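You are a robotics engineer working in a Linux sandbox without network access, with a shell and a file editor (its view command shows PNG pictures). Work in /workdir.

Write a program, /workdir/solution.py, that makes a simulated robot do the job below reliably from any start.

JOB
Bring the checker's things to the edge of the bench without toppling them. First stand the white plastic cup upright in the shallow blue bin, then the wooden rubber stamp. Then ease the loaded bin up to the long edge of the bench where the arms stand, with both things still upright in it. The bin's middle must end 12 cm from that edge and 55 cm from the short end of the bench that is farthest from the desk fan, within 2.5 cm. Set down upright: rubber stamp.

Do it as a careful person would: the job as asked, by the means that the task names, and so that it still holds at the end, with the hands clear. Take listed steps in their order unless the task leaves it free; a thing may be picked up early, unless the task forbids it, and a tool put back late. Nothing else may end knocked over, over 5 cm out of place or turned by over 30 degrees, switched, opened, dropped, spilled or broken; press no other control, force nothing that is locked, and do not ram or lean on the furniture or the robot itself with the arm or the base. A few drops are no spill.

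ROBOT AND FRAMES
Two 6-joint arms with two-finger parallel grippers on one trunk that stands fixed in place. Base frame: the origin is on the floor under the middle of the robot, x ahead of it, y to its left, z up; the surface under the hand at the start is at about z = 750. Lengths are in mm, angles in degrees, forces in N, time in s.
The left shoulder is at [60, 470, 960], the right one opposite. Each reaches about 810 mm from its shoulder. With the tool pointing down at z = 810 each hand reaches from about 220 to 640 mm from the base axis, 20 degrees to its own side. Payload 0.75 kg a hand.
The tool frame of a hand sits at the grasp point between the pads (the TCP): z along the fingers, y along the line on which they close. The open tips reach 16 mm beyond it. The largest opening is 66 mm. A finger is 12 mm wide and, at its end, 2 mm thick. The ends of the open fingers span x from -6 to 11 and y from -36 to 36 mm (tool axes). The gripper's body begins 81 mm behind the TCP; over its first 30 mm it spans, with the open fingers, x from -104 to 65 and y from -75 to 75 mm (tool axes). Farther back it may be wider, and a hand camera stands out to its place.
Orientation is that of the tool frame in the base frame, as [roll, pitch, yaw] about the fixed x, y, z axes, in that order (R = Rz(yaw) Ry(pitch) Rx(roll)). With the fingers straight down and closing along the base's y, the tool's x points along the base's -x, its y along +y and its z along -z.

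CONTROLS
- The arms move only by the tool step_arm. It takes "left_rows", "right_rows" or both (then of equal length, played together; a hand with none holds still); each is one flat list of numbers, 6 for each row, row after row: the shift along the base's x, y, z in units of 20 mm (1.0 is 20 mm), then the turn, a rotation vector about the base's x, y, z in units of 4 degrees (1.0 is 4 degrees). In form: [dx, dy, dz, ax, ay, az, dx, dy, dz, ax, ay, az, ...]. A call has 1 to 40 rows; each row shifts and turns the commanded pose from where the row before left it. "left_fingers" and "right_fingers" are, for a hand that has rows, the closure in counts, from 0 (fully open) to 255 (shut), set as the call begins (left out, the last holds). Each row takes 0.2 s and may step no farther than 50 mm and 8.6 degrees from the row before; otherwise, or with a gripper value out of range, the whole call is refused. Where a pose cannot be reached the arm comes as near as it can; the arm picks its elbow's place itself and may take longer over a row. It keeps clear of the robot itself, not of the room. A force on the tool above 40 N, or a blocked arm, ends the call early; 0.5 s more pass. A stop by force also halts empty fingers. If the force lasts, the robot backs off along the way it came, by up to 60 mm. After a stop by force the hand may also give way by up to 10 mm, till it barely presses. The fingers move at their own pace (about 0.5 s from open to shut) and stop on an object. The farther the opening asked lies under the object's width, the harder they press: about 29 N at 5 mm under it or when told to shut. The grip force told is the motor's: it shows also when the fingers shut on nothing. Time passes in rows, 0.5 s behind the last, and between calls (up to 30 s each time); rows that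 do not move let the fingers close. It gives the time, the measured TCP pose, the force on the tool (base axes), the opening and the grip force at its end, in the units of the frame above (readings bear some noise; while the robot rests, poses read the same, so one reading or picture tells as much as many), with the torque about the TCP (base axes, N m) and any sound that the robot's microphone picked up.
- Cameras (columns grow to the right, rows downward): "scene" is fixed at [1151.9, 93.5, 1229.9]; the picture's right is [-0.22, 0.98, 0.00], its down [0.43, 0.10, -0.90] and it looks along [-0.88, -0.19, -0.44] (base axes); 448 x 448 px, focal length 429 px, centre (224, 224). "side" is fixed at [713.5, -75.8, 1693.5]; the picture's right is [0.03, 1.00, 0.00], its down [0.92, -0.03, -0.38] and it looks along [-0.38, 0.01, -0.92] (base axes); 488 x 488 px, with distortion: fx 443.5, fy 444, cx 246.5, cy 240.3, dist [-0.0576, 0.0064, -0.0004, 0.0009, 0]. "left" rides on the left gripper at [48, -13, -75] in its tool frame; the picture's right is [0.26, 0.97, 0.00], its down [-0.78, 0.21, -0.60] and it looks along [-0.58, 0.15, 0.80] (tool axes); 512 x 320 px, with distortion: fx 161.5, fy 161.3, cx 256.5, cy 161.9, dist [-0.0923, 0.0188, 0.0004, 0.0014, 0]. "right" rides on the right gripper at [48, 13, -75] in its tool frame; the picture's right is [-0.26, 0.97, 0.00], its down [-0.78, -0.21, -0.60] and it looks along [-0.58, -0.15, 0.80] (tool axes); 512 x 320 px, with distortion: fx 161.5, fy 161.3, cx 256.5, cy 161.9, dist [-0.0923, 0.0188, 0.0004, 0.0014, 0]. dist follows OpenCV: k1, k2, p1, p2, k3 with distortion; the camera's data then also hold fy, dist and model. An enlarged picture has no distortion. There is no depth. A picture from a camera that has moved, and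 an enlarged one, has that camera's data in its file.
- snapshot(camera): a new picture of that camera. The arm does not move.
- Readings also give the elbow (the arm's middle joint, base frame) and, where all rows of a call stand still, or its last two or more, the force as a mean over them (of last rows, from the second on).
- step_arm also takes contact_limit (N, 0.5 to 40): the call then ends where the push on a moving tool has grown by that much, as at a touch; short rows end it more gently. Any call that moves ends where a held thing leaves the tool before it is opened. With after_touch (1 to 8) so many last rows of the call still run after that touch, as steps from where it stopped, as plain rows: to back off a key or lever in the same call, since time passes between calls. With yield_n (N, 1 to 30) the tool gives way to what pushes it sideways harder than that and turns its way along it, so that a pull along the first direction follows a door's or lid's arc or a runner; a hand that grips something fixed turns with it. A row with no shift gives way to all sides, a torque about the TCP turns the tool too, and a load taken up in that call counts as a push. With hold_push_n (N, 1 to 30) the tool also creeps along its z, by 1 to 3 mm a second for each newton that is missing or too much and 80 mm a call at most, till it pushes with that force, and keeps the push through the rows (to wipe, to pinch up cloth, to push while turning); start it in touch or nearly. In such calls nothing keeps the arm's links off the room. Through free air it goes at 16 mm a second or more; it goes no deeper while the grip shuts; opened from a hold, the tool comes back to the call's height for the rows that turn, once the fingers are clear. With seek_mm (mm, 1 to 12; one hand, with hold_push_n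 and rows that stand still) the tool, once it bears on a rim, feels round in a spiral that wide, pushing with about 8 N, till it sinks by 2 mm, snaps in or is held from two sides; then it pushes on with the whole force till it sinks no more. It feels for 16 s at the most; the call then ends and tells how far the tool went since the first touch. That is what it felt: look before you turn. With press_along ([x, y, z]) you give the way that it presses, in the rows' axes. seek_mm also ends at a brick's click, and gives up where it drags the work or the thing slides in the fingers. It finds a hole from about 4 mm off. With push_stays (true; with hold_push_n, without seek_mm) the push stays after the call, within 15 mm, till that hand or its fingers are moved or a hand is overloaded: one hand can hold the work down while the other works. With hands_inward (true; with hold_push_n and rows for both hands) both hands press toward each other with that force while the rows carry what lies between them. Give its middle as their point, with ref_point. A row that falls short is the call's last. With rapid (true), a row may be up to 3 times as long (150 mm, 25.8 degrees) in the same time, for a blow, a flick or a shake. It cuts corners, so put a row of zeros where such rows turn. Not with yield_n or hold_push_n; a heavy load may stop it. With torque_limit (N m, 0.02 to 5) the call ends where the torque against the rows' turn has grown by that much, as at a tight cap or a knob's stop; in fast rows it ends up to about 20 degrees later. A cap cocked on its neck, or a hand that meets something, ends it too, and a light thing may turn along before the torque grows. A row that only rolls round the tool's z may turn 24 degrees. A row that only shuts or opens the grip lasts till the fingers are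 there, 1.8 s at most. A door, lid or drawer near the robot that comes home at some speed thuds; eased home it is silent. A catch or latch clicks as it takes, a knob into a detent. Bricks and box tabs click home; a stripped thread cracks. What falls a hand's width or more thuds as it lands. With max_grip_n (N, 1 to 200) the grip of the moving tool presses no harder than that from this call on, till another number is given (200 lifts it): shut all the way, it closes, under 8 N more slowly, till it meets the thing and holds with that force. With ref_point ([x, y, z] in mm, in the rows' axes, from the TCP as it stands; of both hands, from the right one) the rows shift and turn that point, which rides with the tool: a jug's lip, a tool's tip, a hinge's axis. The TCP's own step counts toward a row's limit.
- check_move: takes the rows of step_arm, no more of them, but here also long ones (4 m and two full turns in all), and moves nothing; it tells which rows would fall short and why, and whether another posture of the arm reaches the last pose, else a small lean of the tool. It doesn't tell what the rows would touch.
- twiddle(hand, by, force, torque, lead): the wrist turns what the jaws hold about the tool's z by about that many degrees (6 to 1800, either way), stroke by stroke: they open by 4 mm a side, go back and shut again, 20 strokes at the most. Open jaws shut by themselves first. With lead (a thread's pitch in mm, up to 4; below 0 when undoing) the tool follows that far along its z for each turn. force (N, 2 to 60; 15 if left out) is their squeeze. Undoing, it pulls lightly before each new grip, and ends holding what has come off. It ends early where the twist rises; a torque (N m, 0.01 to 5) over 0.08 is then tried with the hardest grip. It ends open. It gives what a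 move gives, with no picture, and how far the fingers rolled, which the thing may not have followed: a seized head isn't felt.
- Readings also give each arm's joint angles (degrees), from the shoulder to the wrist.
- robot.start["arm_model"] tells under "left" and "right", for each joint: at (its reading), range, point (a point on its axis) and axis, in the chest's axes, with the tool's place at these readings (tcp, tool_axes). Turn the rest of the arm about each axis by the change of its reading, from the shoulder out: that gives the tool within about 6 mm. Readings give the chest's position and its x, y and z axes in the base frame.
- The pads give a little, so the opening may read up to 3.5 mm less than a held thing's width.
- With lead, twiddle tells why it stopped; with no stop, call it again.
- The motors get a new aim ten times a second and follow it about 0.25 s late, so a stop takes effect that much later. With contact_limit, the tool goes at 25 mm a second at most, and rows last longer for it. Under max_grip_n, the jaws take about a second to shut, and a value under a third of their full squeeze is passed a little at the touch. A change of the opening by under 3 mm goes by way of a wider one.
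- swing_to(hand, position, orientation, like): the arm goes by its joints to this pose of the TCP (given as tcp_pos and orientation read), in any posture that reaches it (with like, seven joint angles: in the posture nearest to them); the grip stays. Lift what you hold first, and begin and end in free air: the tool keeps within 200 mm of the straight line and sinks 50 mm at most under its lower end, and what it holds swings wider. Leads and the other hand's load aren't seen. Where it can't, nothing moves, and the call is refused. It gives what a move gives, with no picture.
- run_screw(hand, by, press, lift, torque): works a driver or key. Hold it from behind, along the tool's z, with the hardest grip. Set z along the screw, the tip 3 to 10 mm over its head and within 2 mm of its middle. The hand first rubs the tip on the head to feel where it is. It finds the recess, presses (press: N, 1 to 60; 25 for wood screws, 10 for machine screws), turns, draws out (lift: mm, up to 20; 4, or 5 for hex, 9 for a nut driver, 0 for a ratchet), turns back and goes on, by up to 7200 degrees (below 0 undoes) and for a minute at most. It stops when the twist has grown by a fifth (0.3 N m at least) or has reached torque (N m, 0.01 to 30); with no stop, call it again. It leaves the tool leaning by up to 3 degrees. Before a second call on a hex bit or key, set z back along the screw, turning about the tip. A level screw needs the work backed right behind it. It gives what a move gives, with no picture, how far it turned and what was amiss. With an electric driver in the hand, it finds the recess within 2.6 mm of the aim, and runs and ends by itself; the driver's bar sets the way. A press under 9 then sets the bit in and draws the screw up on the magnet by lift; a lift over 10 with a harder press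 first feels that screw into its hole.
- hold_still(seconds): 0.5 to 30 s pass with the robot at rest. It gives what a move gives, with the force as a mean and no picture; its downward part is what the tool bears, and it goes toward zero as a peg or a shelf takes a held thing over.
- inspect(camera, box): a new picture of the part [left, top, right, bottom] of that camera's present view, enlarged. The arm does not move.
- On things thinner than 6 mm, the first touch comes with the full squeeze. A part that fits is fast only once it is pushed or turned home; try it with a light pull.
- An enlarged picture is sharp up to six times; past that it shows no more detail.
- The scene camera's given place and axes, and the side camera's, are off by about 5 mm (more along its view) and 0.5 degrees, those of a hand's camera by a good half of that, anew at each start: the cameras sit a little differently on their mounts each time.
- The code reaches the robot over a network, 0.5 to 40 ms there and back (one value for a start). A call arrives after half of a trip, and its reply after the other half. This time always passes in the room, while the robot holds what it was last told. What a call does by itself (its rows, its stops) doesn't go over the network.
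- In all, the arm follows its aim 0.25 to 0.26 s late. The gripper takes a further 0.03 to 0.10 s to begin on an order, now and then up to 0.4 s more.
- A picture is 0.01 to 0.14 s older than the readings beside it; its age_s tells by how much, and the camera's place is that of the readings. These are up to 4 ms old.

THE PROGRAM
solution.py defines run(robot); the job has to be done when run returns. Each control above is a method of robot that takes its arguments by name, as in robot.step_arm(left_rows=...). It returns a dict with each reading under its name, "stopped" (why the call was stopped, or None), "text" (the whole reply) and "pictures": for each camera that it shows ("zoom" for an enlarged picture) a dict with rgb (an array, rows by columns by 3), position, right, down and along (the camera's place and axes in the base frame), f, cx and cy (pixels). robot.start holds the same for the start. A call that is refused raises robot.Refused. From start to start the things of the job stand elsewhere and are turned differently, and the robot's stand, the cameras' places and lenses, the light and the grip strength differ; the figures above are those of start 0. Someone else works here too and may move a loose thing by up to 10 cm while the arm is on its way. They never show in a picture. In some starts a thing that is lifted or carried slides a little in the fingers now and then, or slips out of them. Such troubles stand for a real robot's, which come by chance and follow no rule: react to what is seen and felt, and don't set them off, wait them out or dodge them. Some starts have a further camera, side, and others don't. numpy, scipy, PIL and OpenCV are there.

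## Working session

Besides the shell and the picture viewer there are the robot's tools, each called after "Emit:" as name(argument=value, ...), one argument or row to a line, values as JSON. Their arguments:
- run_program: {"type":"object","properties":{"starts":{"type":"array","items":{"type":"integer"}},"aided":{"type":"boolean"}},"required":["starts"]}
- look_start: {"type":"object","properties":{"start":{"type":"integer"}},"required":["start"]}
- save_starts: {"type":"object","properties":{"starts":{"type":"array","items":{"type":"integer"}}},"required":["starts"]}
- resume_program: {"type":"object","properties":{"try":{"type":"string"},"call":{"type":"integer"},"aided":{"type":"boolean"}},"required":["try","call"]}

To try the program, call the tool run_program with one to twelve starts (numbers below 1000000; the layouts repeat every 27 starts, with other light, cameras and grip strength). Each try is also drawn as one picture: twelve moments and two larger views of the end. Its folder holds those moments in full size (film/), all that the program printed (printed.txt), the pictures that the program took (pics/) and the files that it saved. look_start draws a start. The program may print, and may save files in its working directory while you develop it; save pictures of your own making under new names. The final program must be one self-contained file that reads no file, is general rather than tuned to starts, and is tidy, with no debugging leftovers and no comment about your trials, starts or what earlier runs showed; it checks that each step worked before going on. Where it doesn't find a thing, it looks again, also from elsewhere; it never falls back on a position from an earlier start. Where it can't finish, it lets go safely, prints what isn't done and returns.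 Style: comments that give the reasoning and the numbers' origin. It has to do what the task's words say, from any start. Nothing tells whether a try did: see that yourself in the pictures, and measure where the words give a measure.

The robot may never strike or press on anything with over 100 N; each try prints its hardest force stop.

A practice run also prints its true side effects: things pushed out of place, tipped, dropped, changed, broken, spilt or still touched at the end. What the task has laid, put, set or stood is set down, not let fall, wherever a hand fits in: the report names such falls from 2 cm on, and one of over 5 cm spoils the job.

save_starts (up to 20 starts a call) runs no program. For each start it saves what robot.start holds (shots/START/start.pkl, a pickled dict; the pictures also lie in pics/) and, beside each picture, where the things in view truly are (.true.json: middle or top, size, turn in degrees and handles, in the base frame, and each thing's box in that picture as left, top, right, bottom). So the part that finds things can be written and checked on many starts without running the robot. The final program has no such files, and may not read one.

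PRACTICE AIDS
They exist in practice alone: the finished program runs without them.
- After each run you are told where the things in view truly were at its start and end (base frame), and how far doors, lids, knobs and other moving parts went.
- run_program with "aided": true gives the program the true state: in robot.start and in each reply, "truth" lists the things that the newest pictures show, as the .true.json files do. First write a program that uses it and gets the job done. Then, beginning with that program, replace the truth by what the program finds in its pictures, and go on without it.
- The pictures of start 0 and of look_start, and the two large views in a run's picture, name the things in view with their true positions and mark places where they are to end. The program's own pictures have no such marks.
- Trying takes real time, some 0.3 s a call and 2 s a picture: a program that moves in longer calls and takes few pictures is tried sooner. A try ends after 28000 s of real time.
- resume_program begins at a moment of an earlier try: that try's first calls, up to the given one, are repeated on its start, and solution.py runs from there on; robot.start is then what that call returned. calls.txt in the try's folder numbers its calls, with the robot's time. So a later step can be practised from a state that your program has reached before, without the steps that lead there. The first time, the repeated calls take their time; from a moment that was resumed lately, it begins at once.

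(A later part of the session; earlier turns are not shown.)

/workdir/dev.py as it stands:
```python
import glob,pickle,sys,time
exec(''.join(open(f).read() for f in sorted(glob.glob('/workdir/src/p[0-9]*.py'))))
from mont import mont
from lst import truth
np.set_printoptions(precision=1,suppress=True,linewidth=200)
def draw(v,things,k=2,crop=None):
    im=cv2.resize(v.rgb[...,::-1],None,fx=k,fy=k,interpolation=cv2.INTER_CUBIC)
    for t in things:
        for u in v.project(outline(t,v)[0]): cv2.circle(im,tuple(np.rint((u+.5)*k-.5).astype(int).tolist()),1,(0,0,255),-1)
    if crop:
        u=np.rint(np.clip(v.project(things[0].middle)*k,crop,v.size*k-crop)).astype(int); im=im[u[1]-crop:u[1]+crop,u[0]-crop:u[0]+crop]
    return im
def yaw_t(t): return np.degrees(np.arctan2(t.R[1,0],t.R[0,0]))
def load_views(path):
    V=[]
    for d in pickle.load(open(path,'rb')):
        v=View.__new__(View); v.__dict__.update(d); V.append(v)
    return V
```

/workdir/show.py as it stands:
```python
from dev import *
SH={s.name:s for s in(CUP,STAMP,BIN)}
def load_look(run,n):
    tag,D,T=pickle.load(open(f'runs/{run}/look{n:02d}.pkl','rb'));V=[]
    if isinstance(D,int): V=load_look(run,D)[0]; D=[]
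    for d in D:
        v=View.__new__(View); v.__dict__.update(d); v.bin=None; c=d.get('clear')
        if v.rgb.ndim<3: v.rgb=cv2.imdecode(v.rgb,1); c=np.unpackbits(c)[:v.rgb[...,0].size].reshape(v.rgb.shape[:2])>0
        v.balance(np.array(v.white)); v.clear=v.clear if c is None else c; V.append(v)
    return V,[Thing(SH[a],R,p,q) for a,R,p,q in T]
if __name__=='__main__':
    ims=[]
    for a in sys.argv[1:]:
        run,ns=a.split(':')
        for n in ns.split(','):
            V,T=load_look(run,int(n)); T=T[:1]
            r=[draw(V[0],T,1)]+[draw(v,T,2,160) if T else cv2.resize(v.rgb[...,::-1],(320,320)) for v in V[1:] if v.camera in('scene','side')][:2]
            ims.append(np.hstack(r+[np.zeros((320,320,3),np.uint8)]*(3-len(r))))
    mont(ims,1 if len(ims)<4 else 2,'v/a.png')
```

Emit:
run_program(
  starts=[18,46,20,48,22,23,24,25,26,28],
)

```text
start 18: the program ran to its end; ended at 238 s after 192 calls; force stops 0; side effects: none; picture: runs/011_start18/film.png
truly, at the start (base frame, mm): reject cup middle [401.0, -282.0, 800.0], turned 133.0 degrees; shallow blue bin top [535.0, -21.0, 754.0], turned 180.0 degrees; rubber stamp middle [385.0, 185.0, 788.0], turned -77.0 degrees; shallow bin middle [535.0, -21.0, 789.0], turned 180.0 degrees; bare bench strip top [370.0, -50.0, 750.0], turned 90.0 degrees; dial middle [555.0, 300.0, 798.0], turned to 0.0 degrees (shut 0.0, open 355.0); clockwork timer middle [555.0, 300.0, 767.0], turned -110.0 degrees; nozzle cap middle [635.0, -315.0, 838.0], turned 65.0 degrees
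truly, at the end (base frame, mm): reject cup middle [320.0, 109.0, 804.0], turned 105.0 degrees; shallow blue bin top [356.0, 175.0, 754.0], turned 179.0 degrees; rubber stamp middle [314.0, 244.0, 792.0], turned -60.0 degrees; shallow bin middle [356.0, 175.0, 789.0], turned 179.0 degrees; bare bench strip top [370.0, -50.0, 750.0], turned 90.0 degrees; batch card middle [570.0, 440.0, 751.0], turned 94.0 degrees; ink pad middle [595.0, 585.0, 758.0], turned 90.0 degrees; dial middle [555.0, 300.0, 798.0], turned to 0.0 degrees (shut 0.0, open 355.0)
truly, parts that move: dial turns from 0 (shut) to 355 (open) degrees: 0 at the start, 0 to 0 on the way, 0 at the end; bench scale tare button slides from 0 (shut) to 2 (open) mm: -0 at the start, -0 to -0 on the way, -0 at the end; desk fan vanes turns from 0 (shut) to 180 (open) degrees: 0 at the start, 0 to 0 on the way, 0 at the end
Done: cup and stamp stand in the bin at the bench's edge.
goal [357.9 170.1] bin [354.7 170.8]

start 46: the program ran to its end; ended at 441 s after 303 calls; force stops 0; side effects: stamp tipped; stamp was dropped, not set down; rubber stamp was let fall 11 cm into its place; picture: runs/011_start46/film.png
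truly, at the start (base frame, mm): reject cup middle [304.0, -274.0, 800.0], turned 156.0 degrees; shallow blue bin top [550.0, -155.0, 754.0], turned -180.0 degrees; rubber stamp middle [433.0, 211.0, 788.0], turned 43.0 degrees; shallow bin middle [550.0, -155.0, 789.0], turned -180.0 degrees; bare bench strip top [370.0, -150.0, 750.0], turned 90.0 degrees; nozzle cap middle [635.0, -415.0, 838.0], turned 65.0 degrees; dial middle [555.0, 200.0, 798.0], turned to 0.0 degrees (shut 0.0, open 355.0); fresh glue bottle middle [635.0, -415.0, 798.0], turned 65.0 degrees; clockwork timer middle [555.0, 200.0, 767.0], turned -110.0 degrees
truly, at the end (base frame, mm): reject cup middle [511.0, -219.0, 804.0], turned 146.0 degrees; shallow blue bin top [550.0, -155.0, 754.0], turned -180.0 degrees; rubber stamp middle [383.0, 66.0, 765.0], turned 11.0 degrees; shallow bin middle [550.0, -155.0, 789.0], turned -180.0 degrees; bare bench strip top [370.0, -150.0, 750.0], turned 90.0 degrees; nozzle cap middle [635.0, -415.0, 838.0], turned 65.0 degrees; ink pad middle [595.0, 485.0, 758.0], turned 90.0 degrees; fresh glue bottle middle [635.0, -415.0, 798.0], turned 65.0 degrees
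truly, parts that move: dial turns from 0 (shut) to 355 (open) degrees: 0 at the start, 0 to 0 on the way, 0 at the end; bench scale tare button slides from 0 (shut) to 2 (open) mm: -0 at the start, -0 to -0 on the way, -0 at the end
Looking again: a move was stopped: stopped in row 6 (right hand): the held thing left the tool; the commanded pose is now the measured one
Looking again: not to be seen: stamp
Looking again: not to be seen: stamp
Looking again: not to be seen: stamp
Looking again: not to be seen: stamp
Looking again: not to be seen: stamp
Looking again: not to be seen: stamp
Looking again: not to be seen: stamp
Not done: the stamp does not stand in the bin; the bin is not at its place
goal [356.4  79.6] bin [ 545.4 -152.3]

start 20: the program ran to its end; ended at 288 s after 228 calls; force stops 0; side effects: none; picture: runs/011_start20/film.png
truly, at the start (base frame, mm): reject cup middle [298.0, -392.0, 800.0], turned -86.0 degrees; shallow blue bin top [625.0, -111.0, 754.0], turned -180.0 degrees; rubber stamp middle [439.0, 181.0, 788.0], turned 116.0 degrees; shallow bin middle [625.0, -111.0, 789.0], turned -180.0 degrees; bare bench strip top [370.0, -150.0, 750.0], turned 90.0 degrees; dial middle [555.0, 200.0, 798.0], turned to 0.0 degrees (shut 0.0, open 355.0); clockwork timer middle [555.0, 200.0, 767.0], turned -110.0 degrees; nozzle cap middle [635.0, -415.0, 838.0], turned 65.0 degrees; batch card middle [570.0, 340.0, 751.0], turned 94.0 degrees; fresh glue bottle middle [635.0, -415.0, 798.0], turned 65.0 degrees
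truly, at the end (base frame, mm): reject cup middle [326.0, -8.0, 804.0], turned -57.0 degrees; shallow blue bin top [359.0, 79.0, 754.0], turned 180.0 degrees; rubber stamp middle [315.0, 101.0, 792.0], turned 47.0 degrees; shallow bin middle [359.0, 79.0, 789.0], turned 180.0 degrees; bare bench strip top [370.0, -150.0, 750.0], turned 90.0 degrees; nozzle cap middle [635.0, -415.0, 838.0], turned 65.0 degrees; ink pad middle [595.0, 485.0, 758.0], turned 90.0 degrees
truly, parts that move: dial turns from 0 (shut) to 355 (open) degrees: 0 at the start, 0 to 0 on the way, 0 at the end; bench scale tare button slides from 0 (shut) to 2 (open) mm: -0 at the start, -0 to -0 on the way, -0 at the end
Done: cup and stamp stand in the bin at the bench's edge.
goal [359.9  79.6] bin [360.6  83.4]

start 48: the program ran to its end; ended at 251 s after 222 calls; force stops 0; side effects: none; picture: runs/011_start48/film.png
truly, at the start (base frame, mm): reject cup middle [417.0, -233.0, 800.0], turned -141.0 degrees; shallow blue bin top [558.0, 27.0, 754.0], turned 180.0 degrees; rubber stamp middle [223.0, 208.0, 788.0], turned 151.0 degrees; shallow bin middle [558.0, 27.0, 789.0], turned 180.0 degrees; bare bench strip top [320.0, -100.0, 750.0], turned 90.0 degrees; dial middle [505.0, 250.0, 798.0], turned to 0.0 degrees (shut 0.0, open 355.0); clockwork timer middle [505.0, 250.0, 767.0], turned -110.0 degrees; batch card middle [520.0, 390.0, 751.0], turned 94.0 degrees; nozzle cap middle [585.0, -365.0, 838.0], turned 65.0 degrees; fresh glue bottle middle [585.0, -365.0, 798.0], turned 65.0 degrees
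truly, at the end (base frame, mm): reject cup middle [280.0, 29.0, 804.0], turned -91.0 degrees; shallow blue bin top [315.0, 128.0, 754.0], turned 177.0 degrees; rubber stamp middle [277.0, 197.0, 792.0], turned 137.0 degrees; shallow bin middle [315.0, 128.0, 789.0], turned 177.0 degrees; bare bench strip top [320.0, -100.0, 750.0], turned 90.0 degrees; bench scale tare button middle [529.0, -645.0, 769.0], slid to -0.0 (shut 0.0, open 2.0); ink pad middle [545.0, 535.0, 758.0], turned 90.0 degrees; nozzle cap middle [585.0, -365.0, 838.0], turned 65.0 degrees; batch card middle [520.0, 390.0, 751.0], turned 94.0 degrees; bench scale middle [615.0, -590.0, 759.0], turned -90.0 degrees; nozzle cap middle [650.0, -420.0, 838.0], turned 115.0 degrees; fresh glue bottle middle [585.0, -365.0, 798.0], turned 65.0 degrees; desk fan vanes middle [611.0, -877.0, 1015.0], turned to 0.0 degrees (shut 0.0, open 180.0); dial middle [505.0, 250.0, 798.0], turned to 0.0 degrees (shut 0.0, open 355.0)
truly, parts that move: dial turns from 0 (shut) to 355 (open) degrees: 0 at the start, 0 to 0 on the way, 0 at the end; bench scale tare button slides from 0 (shut) to 2 (open) mm: -0 at the start, -0 to -0 on the way, -0 at the end; desk fan vanes turns from 0 (shut) to 180 (open) degrees: 0 at the start, 0 to 0 on the way, 0 at the end
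Done: cup and stamp stand in the bin at the bench's edge.
goal [315.8 129.9] bin [317.8 130.7]

start 22: the program ran to its end; ended at 297 s after 245 calls; force stops 0; side effects: none; picture: runs/011_start22/film.png
truly, at the start (base frame, mm): reject cup middle [410.0, -389.0, 800.0], turned 54.0 degrees; shallow blue bin top [586.0, -159.0, 754.0], turned 180.0 degrees; rubber stamp middle [365.0, 352.0, 788.0], turned -91.0 degrees; shallow bin middle [586.0, -159.0, 789.0], turned 180.0 degrees; bare bench strip top [320.0, -100.0, 750.0], turned 90.0 degrees; dial middle [505.0, 250.0, 798.0], turned to 0.0 degrees (shut 0.0, open 355.0); clockwork timer middle [505.0, 250.0, 767.0], turned -110.0 degrees; nozzle cap middle [585.0, -365.0, 838.0], turned 65.0 degrees; batch card middle [520.0, 390.0, 751.0], turned 94.0 degrees; fresh glue bottle middle [585.0, -365.0, 798.0], turned 65.0 degrees; nozzle cap middle [650.0, -420.0, 838.0], turned 115.0 degrees; fresh glue bottle middle [650.0, -420.0, 798.0], turned 115.0 degrees
truly, at the end (base frame, mm): reject cup middle [293.0, 64.0, 804.0], turned 51.0 degrees; shallow blue bin top [313.0, 132.0, 754.0], turned 179.0 degrees; rubber stamp middle [275.0, 199.0, 792.0], turned -167.0 degrees; shallow bin middle [313.0, 132.0, 789.0], turned 179.0 degrees; bare bench strip top [320.0, -100.0, 750.0], turned 90.0 degrees; bench scale tare button middle [529.0, -645.0, 769.0], slid to -0.0 (shut 0.0, open 2.0); ink pad middle [545.0, 535.0, 758.0], turned 90.0 degrees; nozzle cap middle [585.0, -365.0, 838.0], turned 65.0 degrees; batch card middle [520.0, 390.0, 751.0], turned 94.0 degrees; bench scale middle [615.0, -590.0, 759.0], turned -90.0 degrees; nozzle cap middle [650.0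, -420.0, 838.0], turned 115.0 degrees; fresh glue bottle middle [585.0, -365.0, 798.0], turned 65.0 degrees; desk fan vanes middle [611.0, -877.0, 1015.0], turned to 0.0 degrees (shut 0.0, open 180.0); dial middle [505.0, 250.0, 798.0], turned to 0.0 degrees (shut 0.0, open 355.0)
truly, parts that move: dial turns from 0 (shut) to 355 (open) degrees: 0 at the start, 0 to 0 on the way, 0 at the end; bench scale tare button slides from 0 (shut) to 2 (open) mm: -0 at the start, -0 to -0 on the way, -0 at the end; desk fan vanes turns from 0 (shut) to 180 (open) degrees: 0 at the start, 0 to 0 on the way, 0 at the end; desk fan speed dial turns from 0 (shut) to 120 (open) degrees: 0 at the start, 0 to 0 on the way, 0 at the end
Done: cup and stamp stand in the bin at the bench's edge.
goal [311.2 131.6] bin [311.2 136.3]

start 23: the program ran to its end; ended at 287 s after 229 calls; force stops 0; side effects: none; picture: runs/011_start23/film.png
truly, at the start (base frame, mm): reject cup middle [394.0, -361.0, 800.0], turned 131.0 degrees; shallow blue bin top [576.0, -167.0, 754.0], turned 180.0 degrees; rubber stamp middle [331.0, 272.0, 788.0], turned 2.0 degrees; shallow bin middle [576.0, -167.0, 789.0], turned 180.0 degrees; bare bench strip top [370.0, -100.0, 750.0], turned 90.0 degrees; nozzle cap middle [635.0, -365.0, 838.0], turned 65.0 degrees; fresh glue bottle middle [635.0, -365.0, 798.0], turned 65.0 degrees; nozzle cap middle [700.0, -420.0, 838.0], turned 115.0 degrees; fresh glue bottle middle [700.0, -420.0, 798.0], turned 115.0 degrees; dial middle [555.0, 250.0, 798.0], turned to 0.0 degrees (shut 0.0, open 355.0); clockwork timer middle [555.0, 250.0, 767.0], turned -110.0 degrees; bench scale middle [665.0, -590.0, 759.0], turned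 -90.0 degrees; tyre bag middle [793.0, -312.0, 775.0]
truly, at the end (base frame, mm): reject cup middle [314.0, 58.0, 804.0], turned 125.0 degrees; shallow blue bin top [354.0, 124.0, 754.0], turned 178.0 degrees; rubber stamp middle [319.0, 192.0, 792.0], turned -47.0 degrees; shallow bin middle [354.0, 124.0, 789.0], turned 178.0 degrees; bare bench strip top [370.0, -100.0, 750.0], turned 90.0 degrees; ink pad middle [595.0, 535.0, 758.0], turned 90.0 degrees; batch card middle [570.0, 390.0, 751.0], turned 94.0 degrees; nozzle cap middle [635.0, -365.0, 838.0], turned 65.0 degrees
truly, parts that move: dial turns from 0 (shut) to 355 (open) degrees: 0 at the start, 0 to 0 on the way, 0 at the end; bench scale tare button slides from 0 (shut) to 2 (open) mm: -0 at the start, -0 to -0 on the way, -0 at the end
Done: cup and stamp stand in the bin at the bench's edge.
goal [358.  120.8] bin [352.5 119.8]

start 24: the program ran to its end; ended at 245 s after 190 calls; force stops 0; side effects: none; picture: runs/011_start24/film.png
truly, at the start (base frame, mm): reject cup middle [314.0, -113.0, 800.0], turned 87.0 degrees; shallow blue bin top [572.0, -1.0, 754.0], turned -180.0 degrees; rubber stamp middle [339.0, 169.0, 788.0], turned 75.0 degrees; shallow bin middle [572.0, -1.0, 789.0], turned -180.0 degrees; bare bench strip top [370.0, -50.0, 750.0], turned 90.0 degrees; dial middle [555.0, 300.0, 798.0], turned to 0.0 degrees (shut 0.0, open 355.0); clockwork timer middle [555.0, 300.0, 767.0], turned -110.0 degrees; nozzle cap middle [635.0, -315.0, 838.0], turned 65.0 degrees; batch card middle [570.0, 440.0, 751.0], turned 94.0 degrees; fresh glue bottle middle [635.0, -315.0, 798.0], turned 65.0 degrees
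truly, at the end (base frame, mm): reject cup middle [320.0, 86.0, 804.0], turned 70.0 degrees; shallow blue bin top [359.0, 178.0, 754.0], turned 179.0 degrees; rubber stamp middle [318.0, 247.0, 792.0], turned 89.0 degrees; shallow bin middle [359.0, 178.0, 789.0], turned 179.0 degrees; bare bench strip top [370.0, -50.0, 750.0], turned 90.0 degrees; bench scale tare button middle [579.0, -595.0, 769.0], slid to -0.0 (shut 0.0, open 2.0); batch card middle [570.0, 440.0, 751.0], turned 94.0 degrees; ink pad middle [595.0, 585.0, 758.0], turned 90.0 degrees; dial middle [555.0, 300.0, 798.0], turned to 0.0 degrees (shut 0.0, open 355.0)
truly, parts that move: dial turns from 0 (shut) to 355 (open) degrees: 0 at the start, 0 to 0 on the way, 0 at the end; bench scale tare button slides from 0 (shut) to 2 (open) mm: -0 at the start, -0 to -0 on the way, -0 at the end; desk fan vanes turns from 0 (shut) to 180 (open) degrees: 0 at the start, 0 to 0 on the way, 0 at the end
Done: cup and stamp stand in the bin at the bench's edge.
goal [356.5 175. ] bin [357.  175.4]

start 25: the program ran to its end; ended at 221 s after 174 calls; force stops 0; side effects: none; picture: runs/011_start25/film.png
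truly, at the start (base frame, mm): reject cup middle [298.0, -228.0, 800.0], turned -127.0 degrees; shallow blue bin top [532.0, -27.0, 754.0], turned 180.0 degrees; rubber stamp middle [347.0, 258.0, 788.0], turned -142.0 degrees; shallow bin middle [532.0, -27.0, 789.0], turned 180.0 degrees; bare bench strip top [320.0, -150.0, 750.0], turned 90.0 degrees; dial middle [505.0, 200.0, 798.0], turned to 0.0 degrees (shut 0.0, open 355.0); clockwork timer middle [505.0, 200.0, 767.0], turned -110.0 degrees; batch card middle [520.0, 340.0, 751.0], turned 94.0 degrees; ink pad middle [545.0, 485.0, 758.0], turned 90.0 degrees; sponge middle [675.0, 400.0, 766.0]
truly, at the end (base frame, mm): reject cup middle [326.0, 26.0, 804.0], turned -154.0 degrees; shallow blue bin top [313.0, 77.0, 754.0], turned 179.0 degrees; rubber stamp middle [272.0, 145.0, 792.0], turned -152.0 degrees; shallow bin middle [313.0, 77.0, 789.0], turned 179.0 degrees; bare bench strip top [320.0, -150.0, 750.0], turned 90.0 degrees; bench scale tare button middle [529.0, -695.0, 769.0], slid to -0.0 (shut 0.0, open 2.0); ink pad middle [545.0, 485.0, 758.0], turned 90.0 degrees; fresh glue bottle middle [585.0, -415.0, 798.0], turned 65.0 degrees; batch card middle [520.0, 340.0, 751.0], turned 94.0 degrees; bench scale middle [615.0, -640.0, 759.0], turned -90.0 degrees; fresh glue bottle middle [650.0, -470.0, 798.0], turned 115.0 degrees
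truly, parts that move: dial turns from 0 (shut) to 355 (open) degrees: 0 at the start, 0 to 0 on the way, 0 at the end; bench scale tare button slides from 0 (shut) to 2 (open) mm: -0 at the start, -0 to -0 on the way, -0 at the end
Done: cup and stamp stand in the bin at the bench's edge.
goal [312.9  73.6] bin [313.1  75.2]

start 26: the program ran to its end; ended at 245 s after 190 calls; force stops 0; side effects: none; picture: runs/011_start26/film.png
truly, at the start (base frame, mm): reject cup middle [335.0, -234.0, 800.0], turned 169.0 degrees; shallow blue bin top [552.0, -180.0, 754.0], turned 180.0 degrees; rubber stamp middle [357.0, 78.0, 788.0], turned -110.0 degrees; shallow bin middle [552.0, -180.0, 789.0], turned 180.0 degrees; bare bench strip top [370.0, -100.0, 750.0], turned 90.0 degrees; nozzle cap middle [635.0, -365.0, 838.0], turned 65.0 degrees; dial middle [555.0, 250.0, 798.0], turned to 0.0 degrees (shut 0.0, open 355.0); clockwork timer middle [555.0, 250.0, 767.0], turned -110.0 degrees; fresh glue bottle middle [635.0, -365.0, 798.0], turned 65.0 degrees; nozzle cap middle [700.0, -420.0, 838.0], turned 115.0 degrees; fresh glue bottle middle [700.0, -420.0, 798.0], turned 115.0 degrees
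truly, at the end (base frame, mm): reject cup middle [337.0, 58.0, 804.0], turned 130.0 degrees; shallow blue bin top [356.0, 126.0, 754.0], turned 179.0 degrees; rubber stamp middle [335.0, 194.0, 792.0], turned -150.0 degrees; shallow bin middle [356.0, 126.0, 789.0], turned 179.0 degrees; bare bench strip top [370.0, -100.0, 750.0], turned 90.0 degrees; bench scale tare button middle [579.0, -645.0, 769.0], slid to -0.0 (shut 0.0, open 2.0); ink pad middle [595.0, 535.0, 758.0], turned 90.0 degrees; batch card middle [570.0, 390.0, 751.0], turned 94.0 degrees; nozzle cap middle [635.0, -365.0, 838.0], turned 65.0 degrees
truly, parts that move: dial turns from 0 (shut) to 355 (open) degrees: 0 at the start, 0 to 0 on the way, 0 at the end; bench scale tare button slides from 0 (shut) to 2 (open) mm: -0 at the start, -0 to -0 on the way, -0 at the end
Done: cup and stamp stand in the bin at the bench's edge.
goal [359.1 126.9] bin [356.6 128.6]

start 28: the program ran to its end; ended at 280 s after 223 calls; force stops 0; side effects: none; picture: runs/011_start28/film.png
truly, at the start (base frame, mm): reject cup middle [426.0, -432.0, 800.0], turned -8.0 degrees; shallow blue bin top [567.0, -171.0, 754.0], turned 180.0 degrees; rubber stamp middle [359.0, 212.0, 788.0], turned 106.0 degrees; shallow bin middle [567.0, -171.0, 789.0], turned 180.0 degrees; bare bench strip top [370.0, -150.0, 750.0], turned 90.0 degrees; nozzle cap middle [635.0, -415.0, 838.0], turned 65.0 degrees; fresh glue bottle middle [635.0, -415.0, 798.0], turned 65.0 degrees; nozzle cap middle [700.0, -470.0, 838.0], turned 115.0 degrees; dial middle [555.0, 200.0, 798.0], turned to 0.0 degrees (shut 0.0, open 355.0); clockwork timer middle [555.0, 200.0, 767.0], turned -110.0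 degrees; fresh glue bottle middle [700.0, -470.0, 798.0], turned 115.0 degrees; bench scale tare button middle [579.0, -695.0, 769.0], slid to -0.0 (shut 0.0, open 2.0); bench scale middle [665.0, -640.0, 759.0], turned -90.0 degrees; tyre bag middle [793.0, -362.0, 775.0]; batch card middle [570.0, 340.0, 751.0], turned 94.0 degrees
truly, at the end (base frame, mm): reject cup middle [320.0, 10.0, 804.0], turned 0.0 degrees; shallow blue bin top [357.0, 76.0, 754.0], turned 179.0 degrees; rubber stamp middle [315.0, 141.0, 792.0], turned 59.0 degrees; shallow bin middle [357.0, 76.0, 789.0], turned 179.0 degrees; bare bench strip top [370.0, -150.0, 750.0], turned 90.0 degrees; bench scale tare button middle [579.0, -695.0, 769.0], slid to -0.0 (shut 0.0, open 2.0); nozzle cap middle [635.0, -415.0, 838.0], turned 65.0 degrees; ink pad middle [595.0, 485.0, 758.0], turned 90.0 degrees
truly, parts that move: dial turns from 0 (shut) to 355 (open) degrees: 0 at the start, 0 to 0 on the way, 0 at the end; bench scale tare button slides from 0 (shut) to 2 (open) mm: -0 at the start, -0 to -0 on the way, -0 at the end
Done: cup and stamp stand in the bin at the bench's edge.
goal [357.5  75.1] bin [355.5  77.4]
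```

```bash
cd /workdir && grep -v " reg \|fan\|edge" runs/011_start46/log.txt | cut -c1-130 | awk '/way/{n++} n>=3' | head -48; grep -n "held thing" -B6 -A3 runs/011_start46/calls.txt | cut -c1-200
```

```text
 158 way cost 8.1 left [430.6 214.4 807. ] yaw -33 tilt 0 RELAY
 161  move right [ 310. -560. 1060.] [ 9.5  1.5 19.5] [ 0.9 -2.2  0. ]
 166  move left [430.6 214.4 900. ] [-2.9  1.1 -2.7] [0.3 0.4 0.2]
 170 look 15 ok stamp [431.3 214.  750. ] tilt 0.0 yaw 43.1 q 0.71;
 173  move left [431.3 214.  843. ] [-0.1  0.5 -0.7] [ 0.2  0.  -0.2]
 177 look 16 ok stamp [431.3 213.8 750. ] tilt 0.0 yaw 43.6 q 0.74;
 178  move left [431.3 213.8 807. ] [0.5 0.5 1.6] [-0.2 -0.1 -0.2]
 181 look 17 ok stamp [431.5 213.6 750. ] tilt 0.0 yaw 43.5 q 0.73;
 184 take True 27.8 24.9
 188  move left [430.7 214.8 832.4] [ 0.5  0.1 -0.7] [0.4 0.4 0.2]
 190 look 18 hand stamp [431.7 214.3 774.7] tilt 0.5 yaw 43.6 q 0.71;
 190   held [-1.2 -0.1 57. ] [  0.4  -0.3 -57.3] gap 27.8 low 774.64
 193  move left [430.7 214.8 927. ] [ 2.6 -2.5  0.8] [0.  0.1 0.1]
 197  move left [336.3  50.9 927. ] [ 0.4 -0.6  1.2] [-0.1 -0.2 -0.4]
 199 look 19 hand stamp [337.3  49.5 866.9] tilt 1.4 yaw 14.6 q 0.84;
 199   held [-1.1  0.  61.5] [  1.4  -0.3 -57.3] gap 27.8 low 866.38
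 200 look 20 ok bin [ 545.5 -152.3  750. ] tilt 0.0 yaw -0.5 q 0.68;
 202  move left [336.9  49.8 831.5] [ 0.7 -1.1  1.9] [-0.3 -0.4  0.3]
 204 look 21 hand stamp [337.7  48.8 771.6] tilt 0.8 yaw 14.9 q 0.82;
 204   held [-0.9  0.1 61.8] [  0.8  -0.3 -57.3] gap 27.8 low 771.51
 209  move left [336.5  50.2 810.8] [-0.3 -0.5  1.8] [-0.1 -0.1 -0.3]
 212 look 22 hand stamp [335.8  49.4 750.9] tilt 0.9 yaw 14.0 q 0.81;
 212   held [-0.7 -0.  61.8] [  0.6  -0.3 -57.3] gap 27.8 low 750.84
 215  move left [337.6  50.6 844.2] [ -3.9   5.8 -26. ] [2.2 1.4 0.1]
 216  move left [337.6  50.6 900. ] [ 2.5 -2.3  0.6] [-0.1  0.   0.1]
 220 look 23 ok stamp [335.9  49.3 750. ] tilt 0.0 yaw 13.7 q 0.78;
 220 way cost 1.1 right [336.8  50.7 807.3] yaw 59 tilt 20 
 223  move left [ 310.  560. 1060.] [ 0.9 -6.2 23.5] [-0.  -2.2 -0.3]
 229  move right [336.8  50.7 900. ] [-2.6  1.   0.2] [-0.2 -0.1  0.1]
 233 look 24 ok stamp [336.6  49.9 750. ] tilt 0.0 yaw 14.5 q 0.79;
 235  move right [337.5  51.3 843.3] [ 0.7 -0.7  0.5] [ 0.2 -0.1  0.1]
 239 look 25 ok stamp [336.7  50.4 750. ] tilt 0.0 yaw 15.0 q 0.83;
 244  move right [337.5  51.8 807.3] [-1.5 -0.7 -3.4] [-0.4  0.2  0. ]
 247 look 26 ok stamp [336.8  50.7 750. ] tilt 0.0 yaw 15.1 q 0.84;
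 251  move right [337.7  52.2 807.3] [ 1.3  0.6 -0.8] [ 0.2 -0.1  0. ]
 254 take True 28.0 24.9
 257  move right [338.3  51.4 831.2] [ 0.8  0.6 -0.9] [-0.4  0.1 -0. ]
 259 look 27 hand stamp [338.4  50.3 760.5] tilt 2.4 yaw 15.3 q 0.84;
 259   held [25.1 -0.2 65.1] [-16.9   0.4 -54.8] gap 28.0 low 759.29
 262  move right [338.3  51.4 939.6] [1.6 6.8 0.1] [ 0.3 -0.   0.3]
 264 STOPPED stopped in row 6 (right hand): the held thing left the tool; the commanded pose is now the measured one 0.2
 264 TROUBLE a move was stopped: stopped in row 6 (right hand): the held thing left the tool; the commanded pose is now the measur
 268  move right [397.3  15.4 988.8] [-0.1 -0.4 -5.2] [-0.5  0.3  0.1]
 269  move right [ 397.3   15.4 1024.8] [ 0.  -0.6  8.4] [ 0.5 -0.3 -0.3]
 276 look 28 ok bin [ 545.7 -152.2  750. ] tilt 0.0 yaw -0.4 q 0.66;
 277 look 29 ok cup [ 504.6 -215.4  754. ] tilt 0.0 yaw 3.2 q 0.85;
 278 look 30 MISS stamp stamp [395.5  13.9 882.7] tilt 2.8 yaw 11.0 q 0.84;
 286 look 31 ok bin [ 546.  -152.4  750. ] tilt 0.0 yaw -0.2 q 0.68;
```

View /workdir/runs/011_start46/film.png

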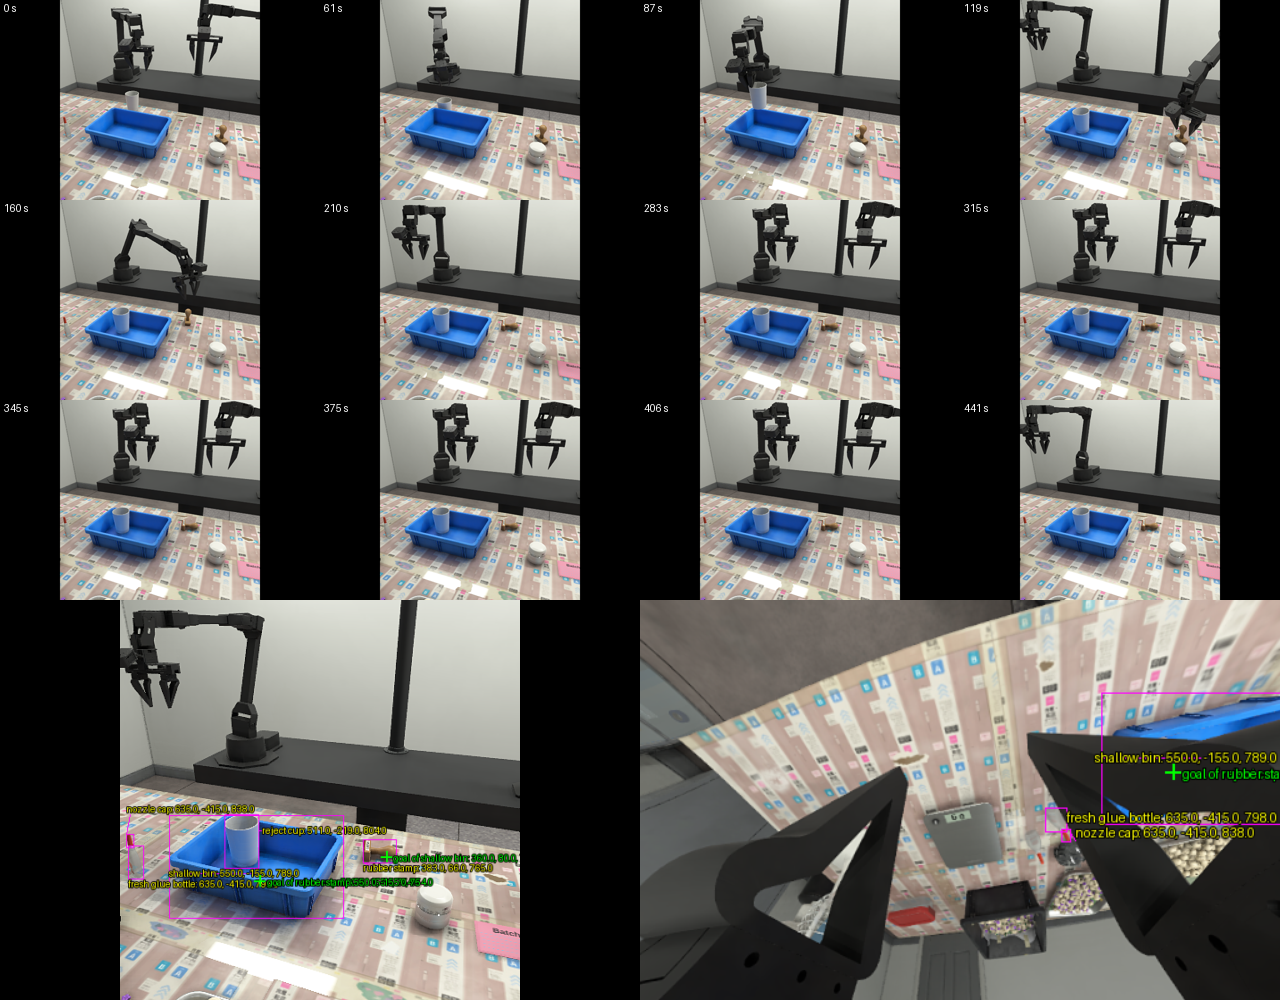

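```bash
cd /workdir && cat > slides.py <<'E'
import glob,re,sys,numpy as np
for f in sorted(glob.glob('runs/%s*/log.txt'%sys.argv[1])):
    out=[];last=None;z=None
    for l in open(f):
        nums=lambda s:np.array([float(x) for x in re.findall(r'-?\d+\.?\d*',s)])
        if ' way ' in l: out.append('| '+l.split()[4][0]+' t'+l.split('tilt')[1].split()[0]); last=None
        if ' take True' in l and len(out) and last is None: out.append('F%.0f'%float(l.split()[-1])); first=True; last=0
        if ' hand ' in l and 'look' in l: name=l.split()[4]
        if '  held' in l:
            a=re.findall(r'\[([^\]]*)\]',l); p,ax=nums(a[0]),nums(a[1]); low=float(l.split('low')[1])
            g=p+ax/57.3*(62 if name=='stamp' else 88)   # gripped point in tool axes
            out.append('%s(%.0f,%.0f)'%(name[0] if first else '',g[0],g[2])); first=False
        if 'STOPPED' in l: out.append('STOP')
        if ' take False' in l: out.append('moved')
        if ' slide ' in l: last=0; out.append(''); break
    print(f[5:-8],' '.join(out))
E
python3 slides.py 01
```

```text
010_start12 | r t11 F33 c(0,2) (2,2) (3,1) (3,1) | r t40 F32 s(-0,-5) (-1,-3) (2,-5) (1,-4) (1,-4) 
010_start15 | r t11 F26 c(3,3) (4,3) (4,3) (4,3) | l t30 F26 s(-1,-8) (-1,-5) (-2,-5) (-1,-5) 
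010_start16 | r t4 moved | r t4 F33 c(3,2) (3,1) (3,1) (3,1) | r t30 F33 s(-2,-7) (-2,-7) (-1,-6) (-1,-6) 
010_start17 | r t11 F20 c(1,3) (2,3) (2,2) (2,2) | l t30 F20 s(-1,-4) (-3,-3) (-4,-2) (-4,-2) 
010_start7 | r t11 F33 c(2,3) (3,3) (3,2) (3,2) | r t30 F33 s(-0,-4) (-1,-3) (-2,-2) (-2,-3) 
010_start9 | r t20 F23 c(1,1) (2,6) (2,5) (2,5) | r t40 F23 s(1,-5) (2,-4) (2,-4) (2,-5) 
011_start18 | r t11 moved | r t11 F26 c(-1,3) (-0,3) (1,2) (1,2) | l t20 F26 s(-1,-4) (-1,-4) (-2,-3) (-3,-2) 
011_start20 | r t20 F33 c(-0,-1) (0,-0) (0,-2) (0,-1) | l t0 F33 s(1,-6) (3,-1) (3,-1) (2,-1) | r t30 F33 s(-0,-7) (-1,-5) (-1,-5) (-1,-7) 
011_start22 | r t11 moved | r t11 F33 c(0,-1) (0,-1) (0,-0) (1,-0) | l t0 F33 s(0,-7) (1,-1) (2,-0) (2,-1) | r t20 F33 s(-0,-8) (-0,-8) (-1,-8) (-0,-8) 
011_start23 | r t4 F33 c(3,2) (5,3) (4,3) (4,2) | l t0 F33 s(-1,-7) (-0,-5) (0,-6) (1,-7) | r t20 F33 s(-0,-6) (4,1) (4,1) (4,1) 
011_start24 | r t20 moved | r t20 F33 c(2,1) (2,1) (1,1) (1,1) | l t20 F34 s(-1,-6) (-2,-5) (-3,-5) (-2,-6) 
011_start25 | r t11 F33 c(1,1) (2,1) (3,1) (3,1) | l t20 F33 s(2,-5) (1,-5) (-0,-4) (-1,-4) 
011_start26 | r t4 F33 c(1,3) (2,3) (2,2) (3,2) | r t20 F33 s(-1,-8) (-2,-6) (-2,-6) (-2,-6) 
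011_start28 | r t4 F29 c(3,3) (4,4) (5,3) (4,3) | l t0 F30 s(-1,-7) (-0,-6) (-0,-7) (-1,-7) | r t20 F28 s(-2,-7) (-2,-6) (-3,-6) (-3,-6) 
011_start46 | r t4 moved | r t4 F25 c(2,1) (3,2) (3,1) (3,1) | l t0 F25 s(-1,-5) (0,-0) (-0,-0) (-0,-0) | r t20 F25 s(7,6) STOP
011_start48 | r t30 moved | r t30 F33 c(0,1) (-0,-0) (-1,-2) (-1,-2) (-2,-2) (-2,-2) | l t20 F33 s(2,2) (1,2) (1,2) (2,1) (2,0) 
```

```bash
cd /workdir && python3 show.py 011_start46:26,27,30 && grep -n "" runs/011_start46/calls.txt | sed -n 150,166p | cut -c1-160
```

```text
150:150 178.7 s step_arm
151:151 180.7 s step_arm
152:152 182.4 s step_arm
153:153 182.4 s snapshot
154:154 182.7 s snapshot
155:155 182.8 s snapshot
156:156 185.4 s step_arm
157:157 187.0 s step_arm
158:158 188.4 s step_arm
159:159 190.1 s step_arm
160:160 192.3 s step_arm
161:161 194.0 s step_arm
162:162 197.8 s step_arm
163:163 197.8 s snapshot
164:164 198.0 s snapshot
165:165 198.4 s snapshot
166:166 198.5 s snapshot
```

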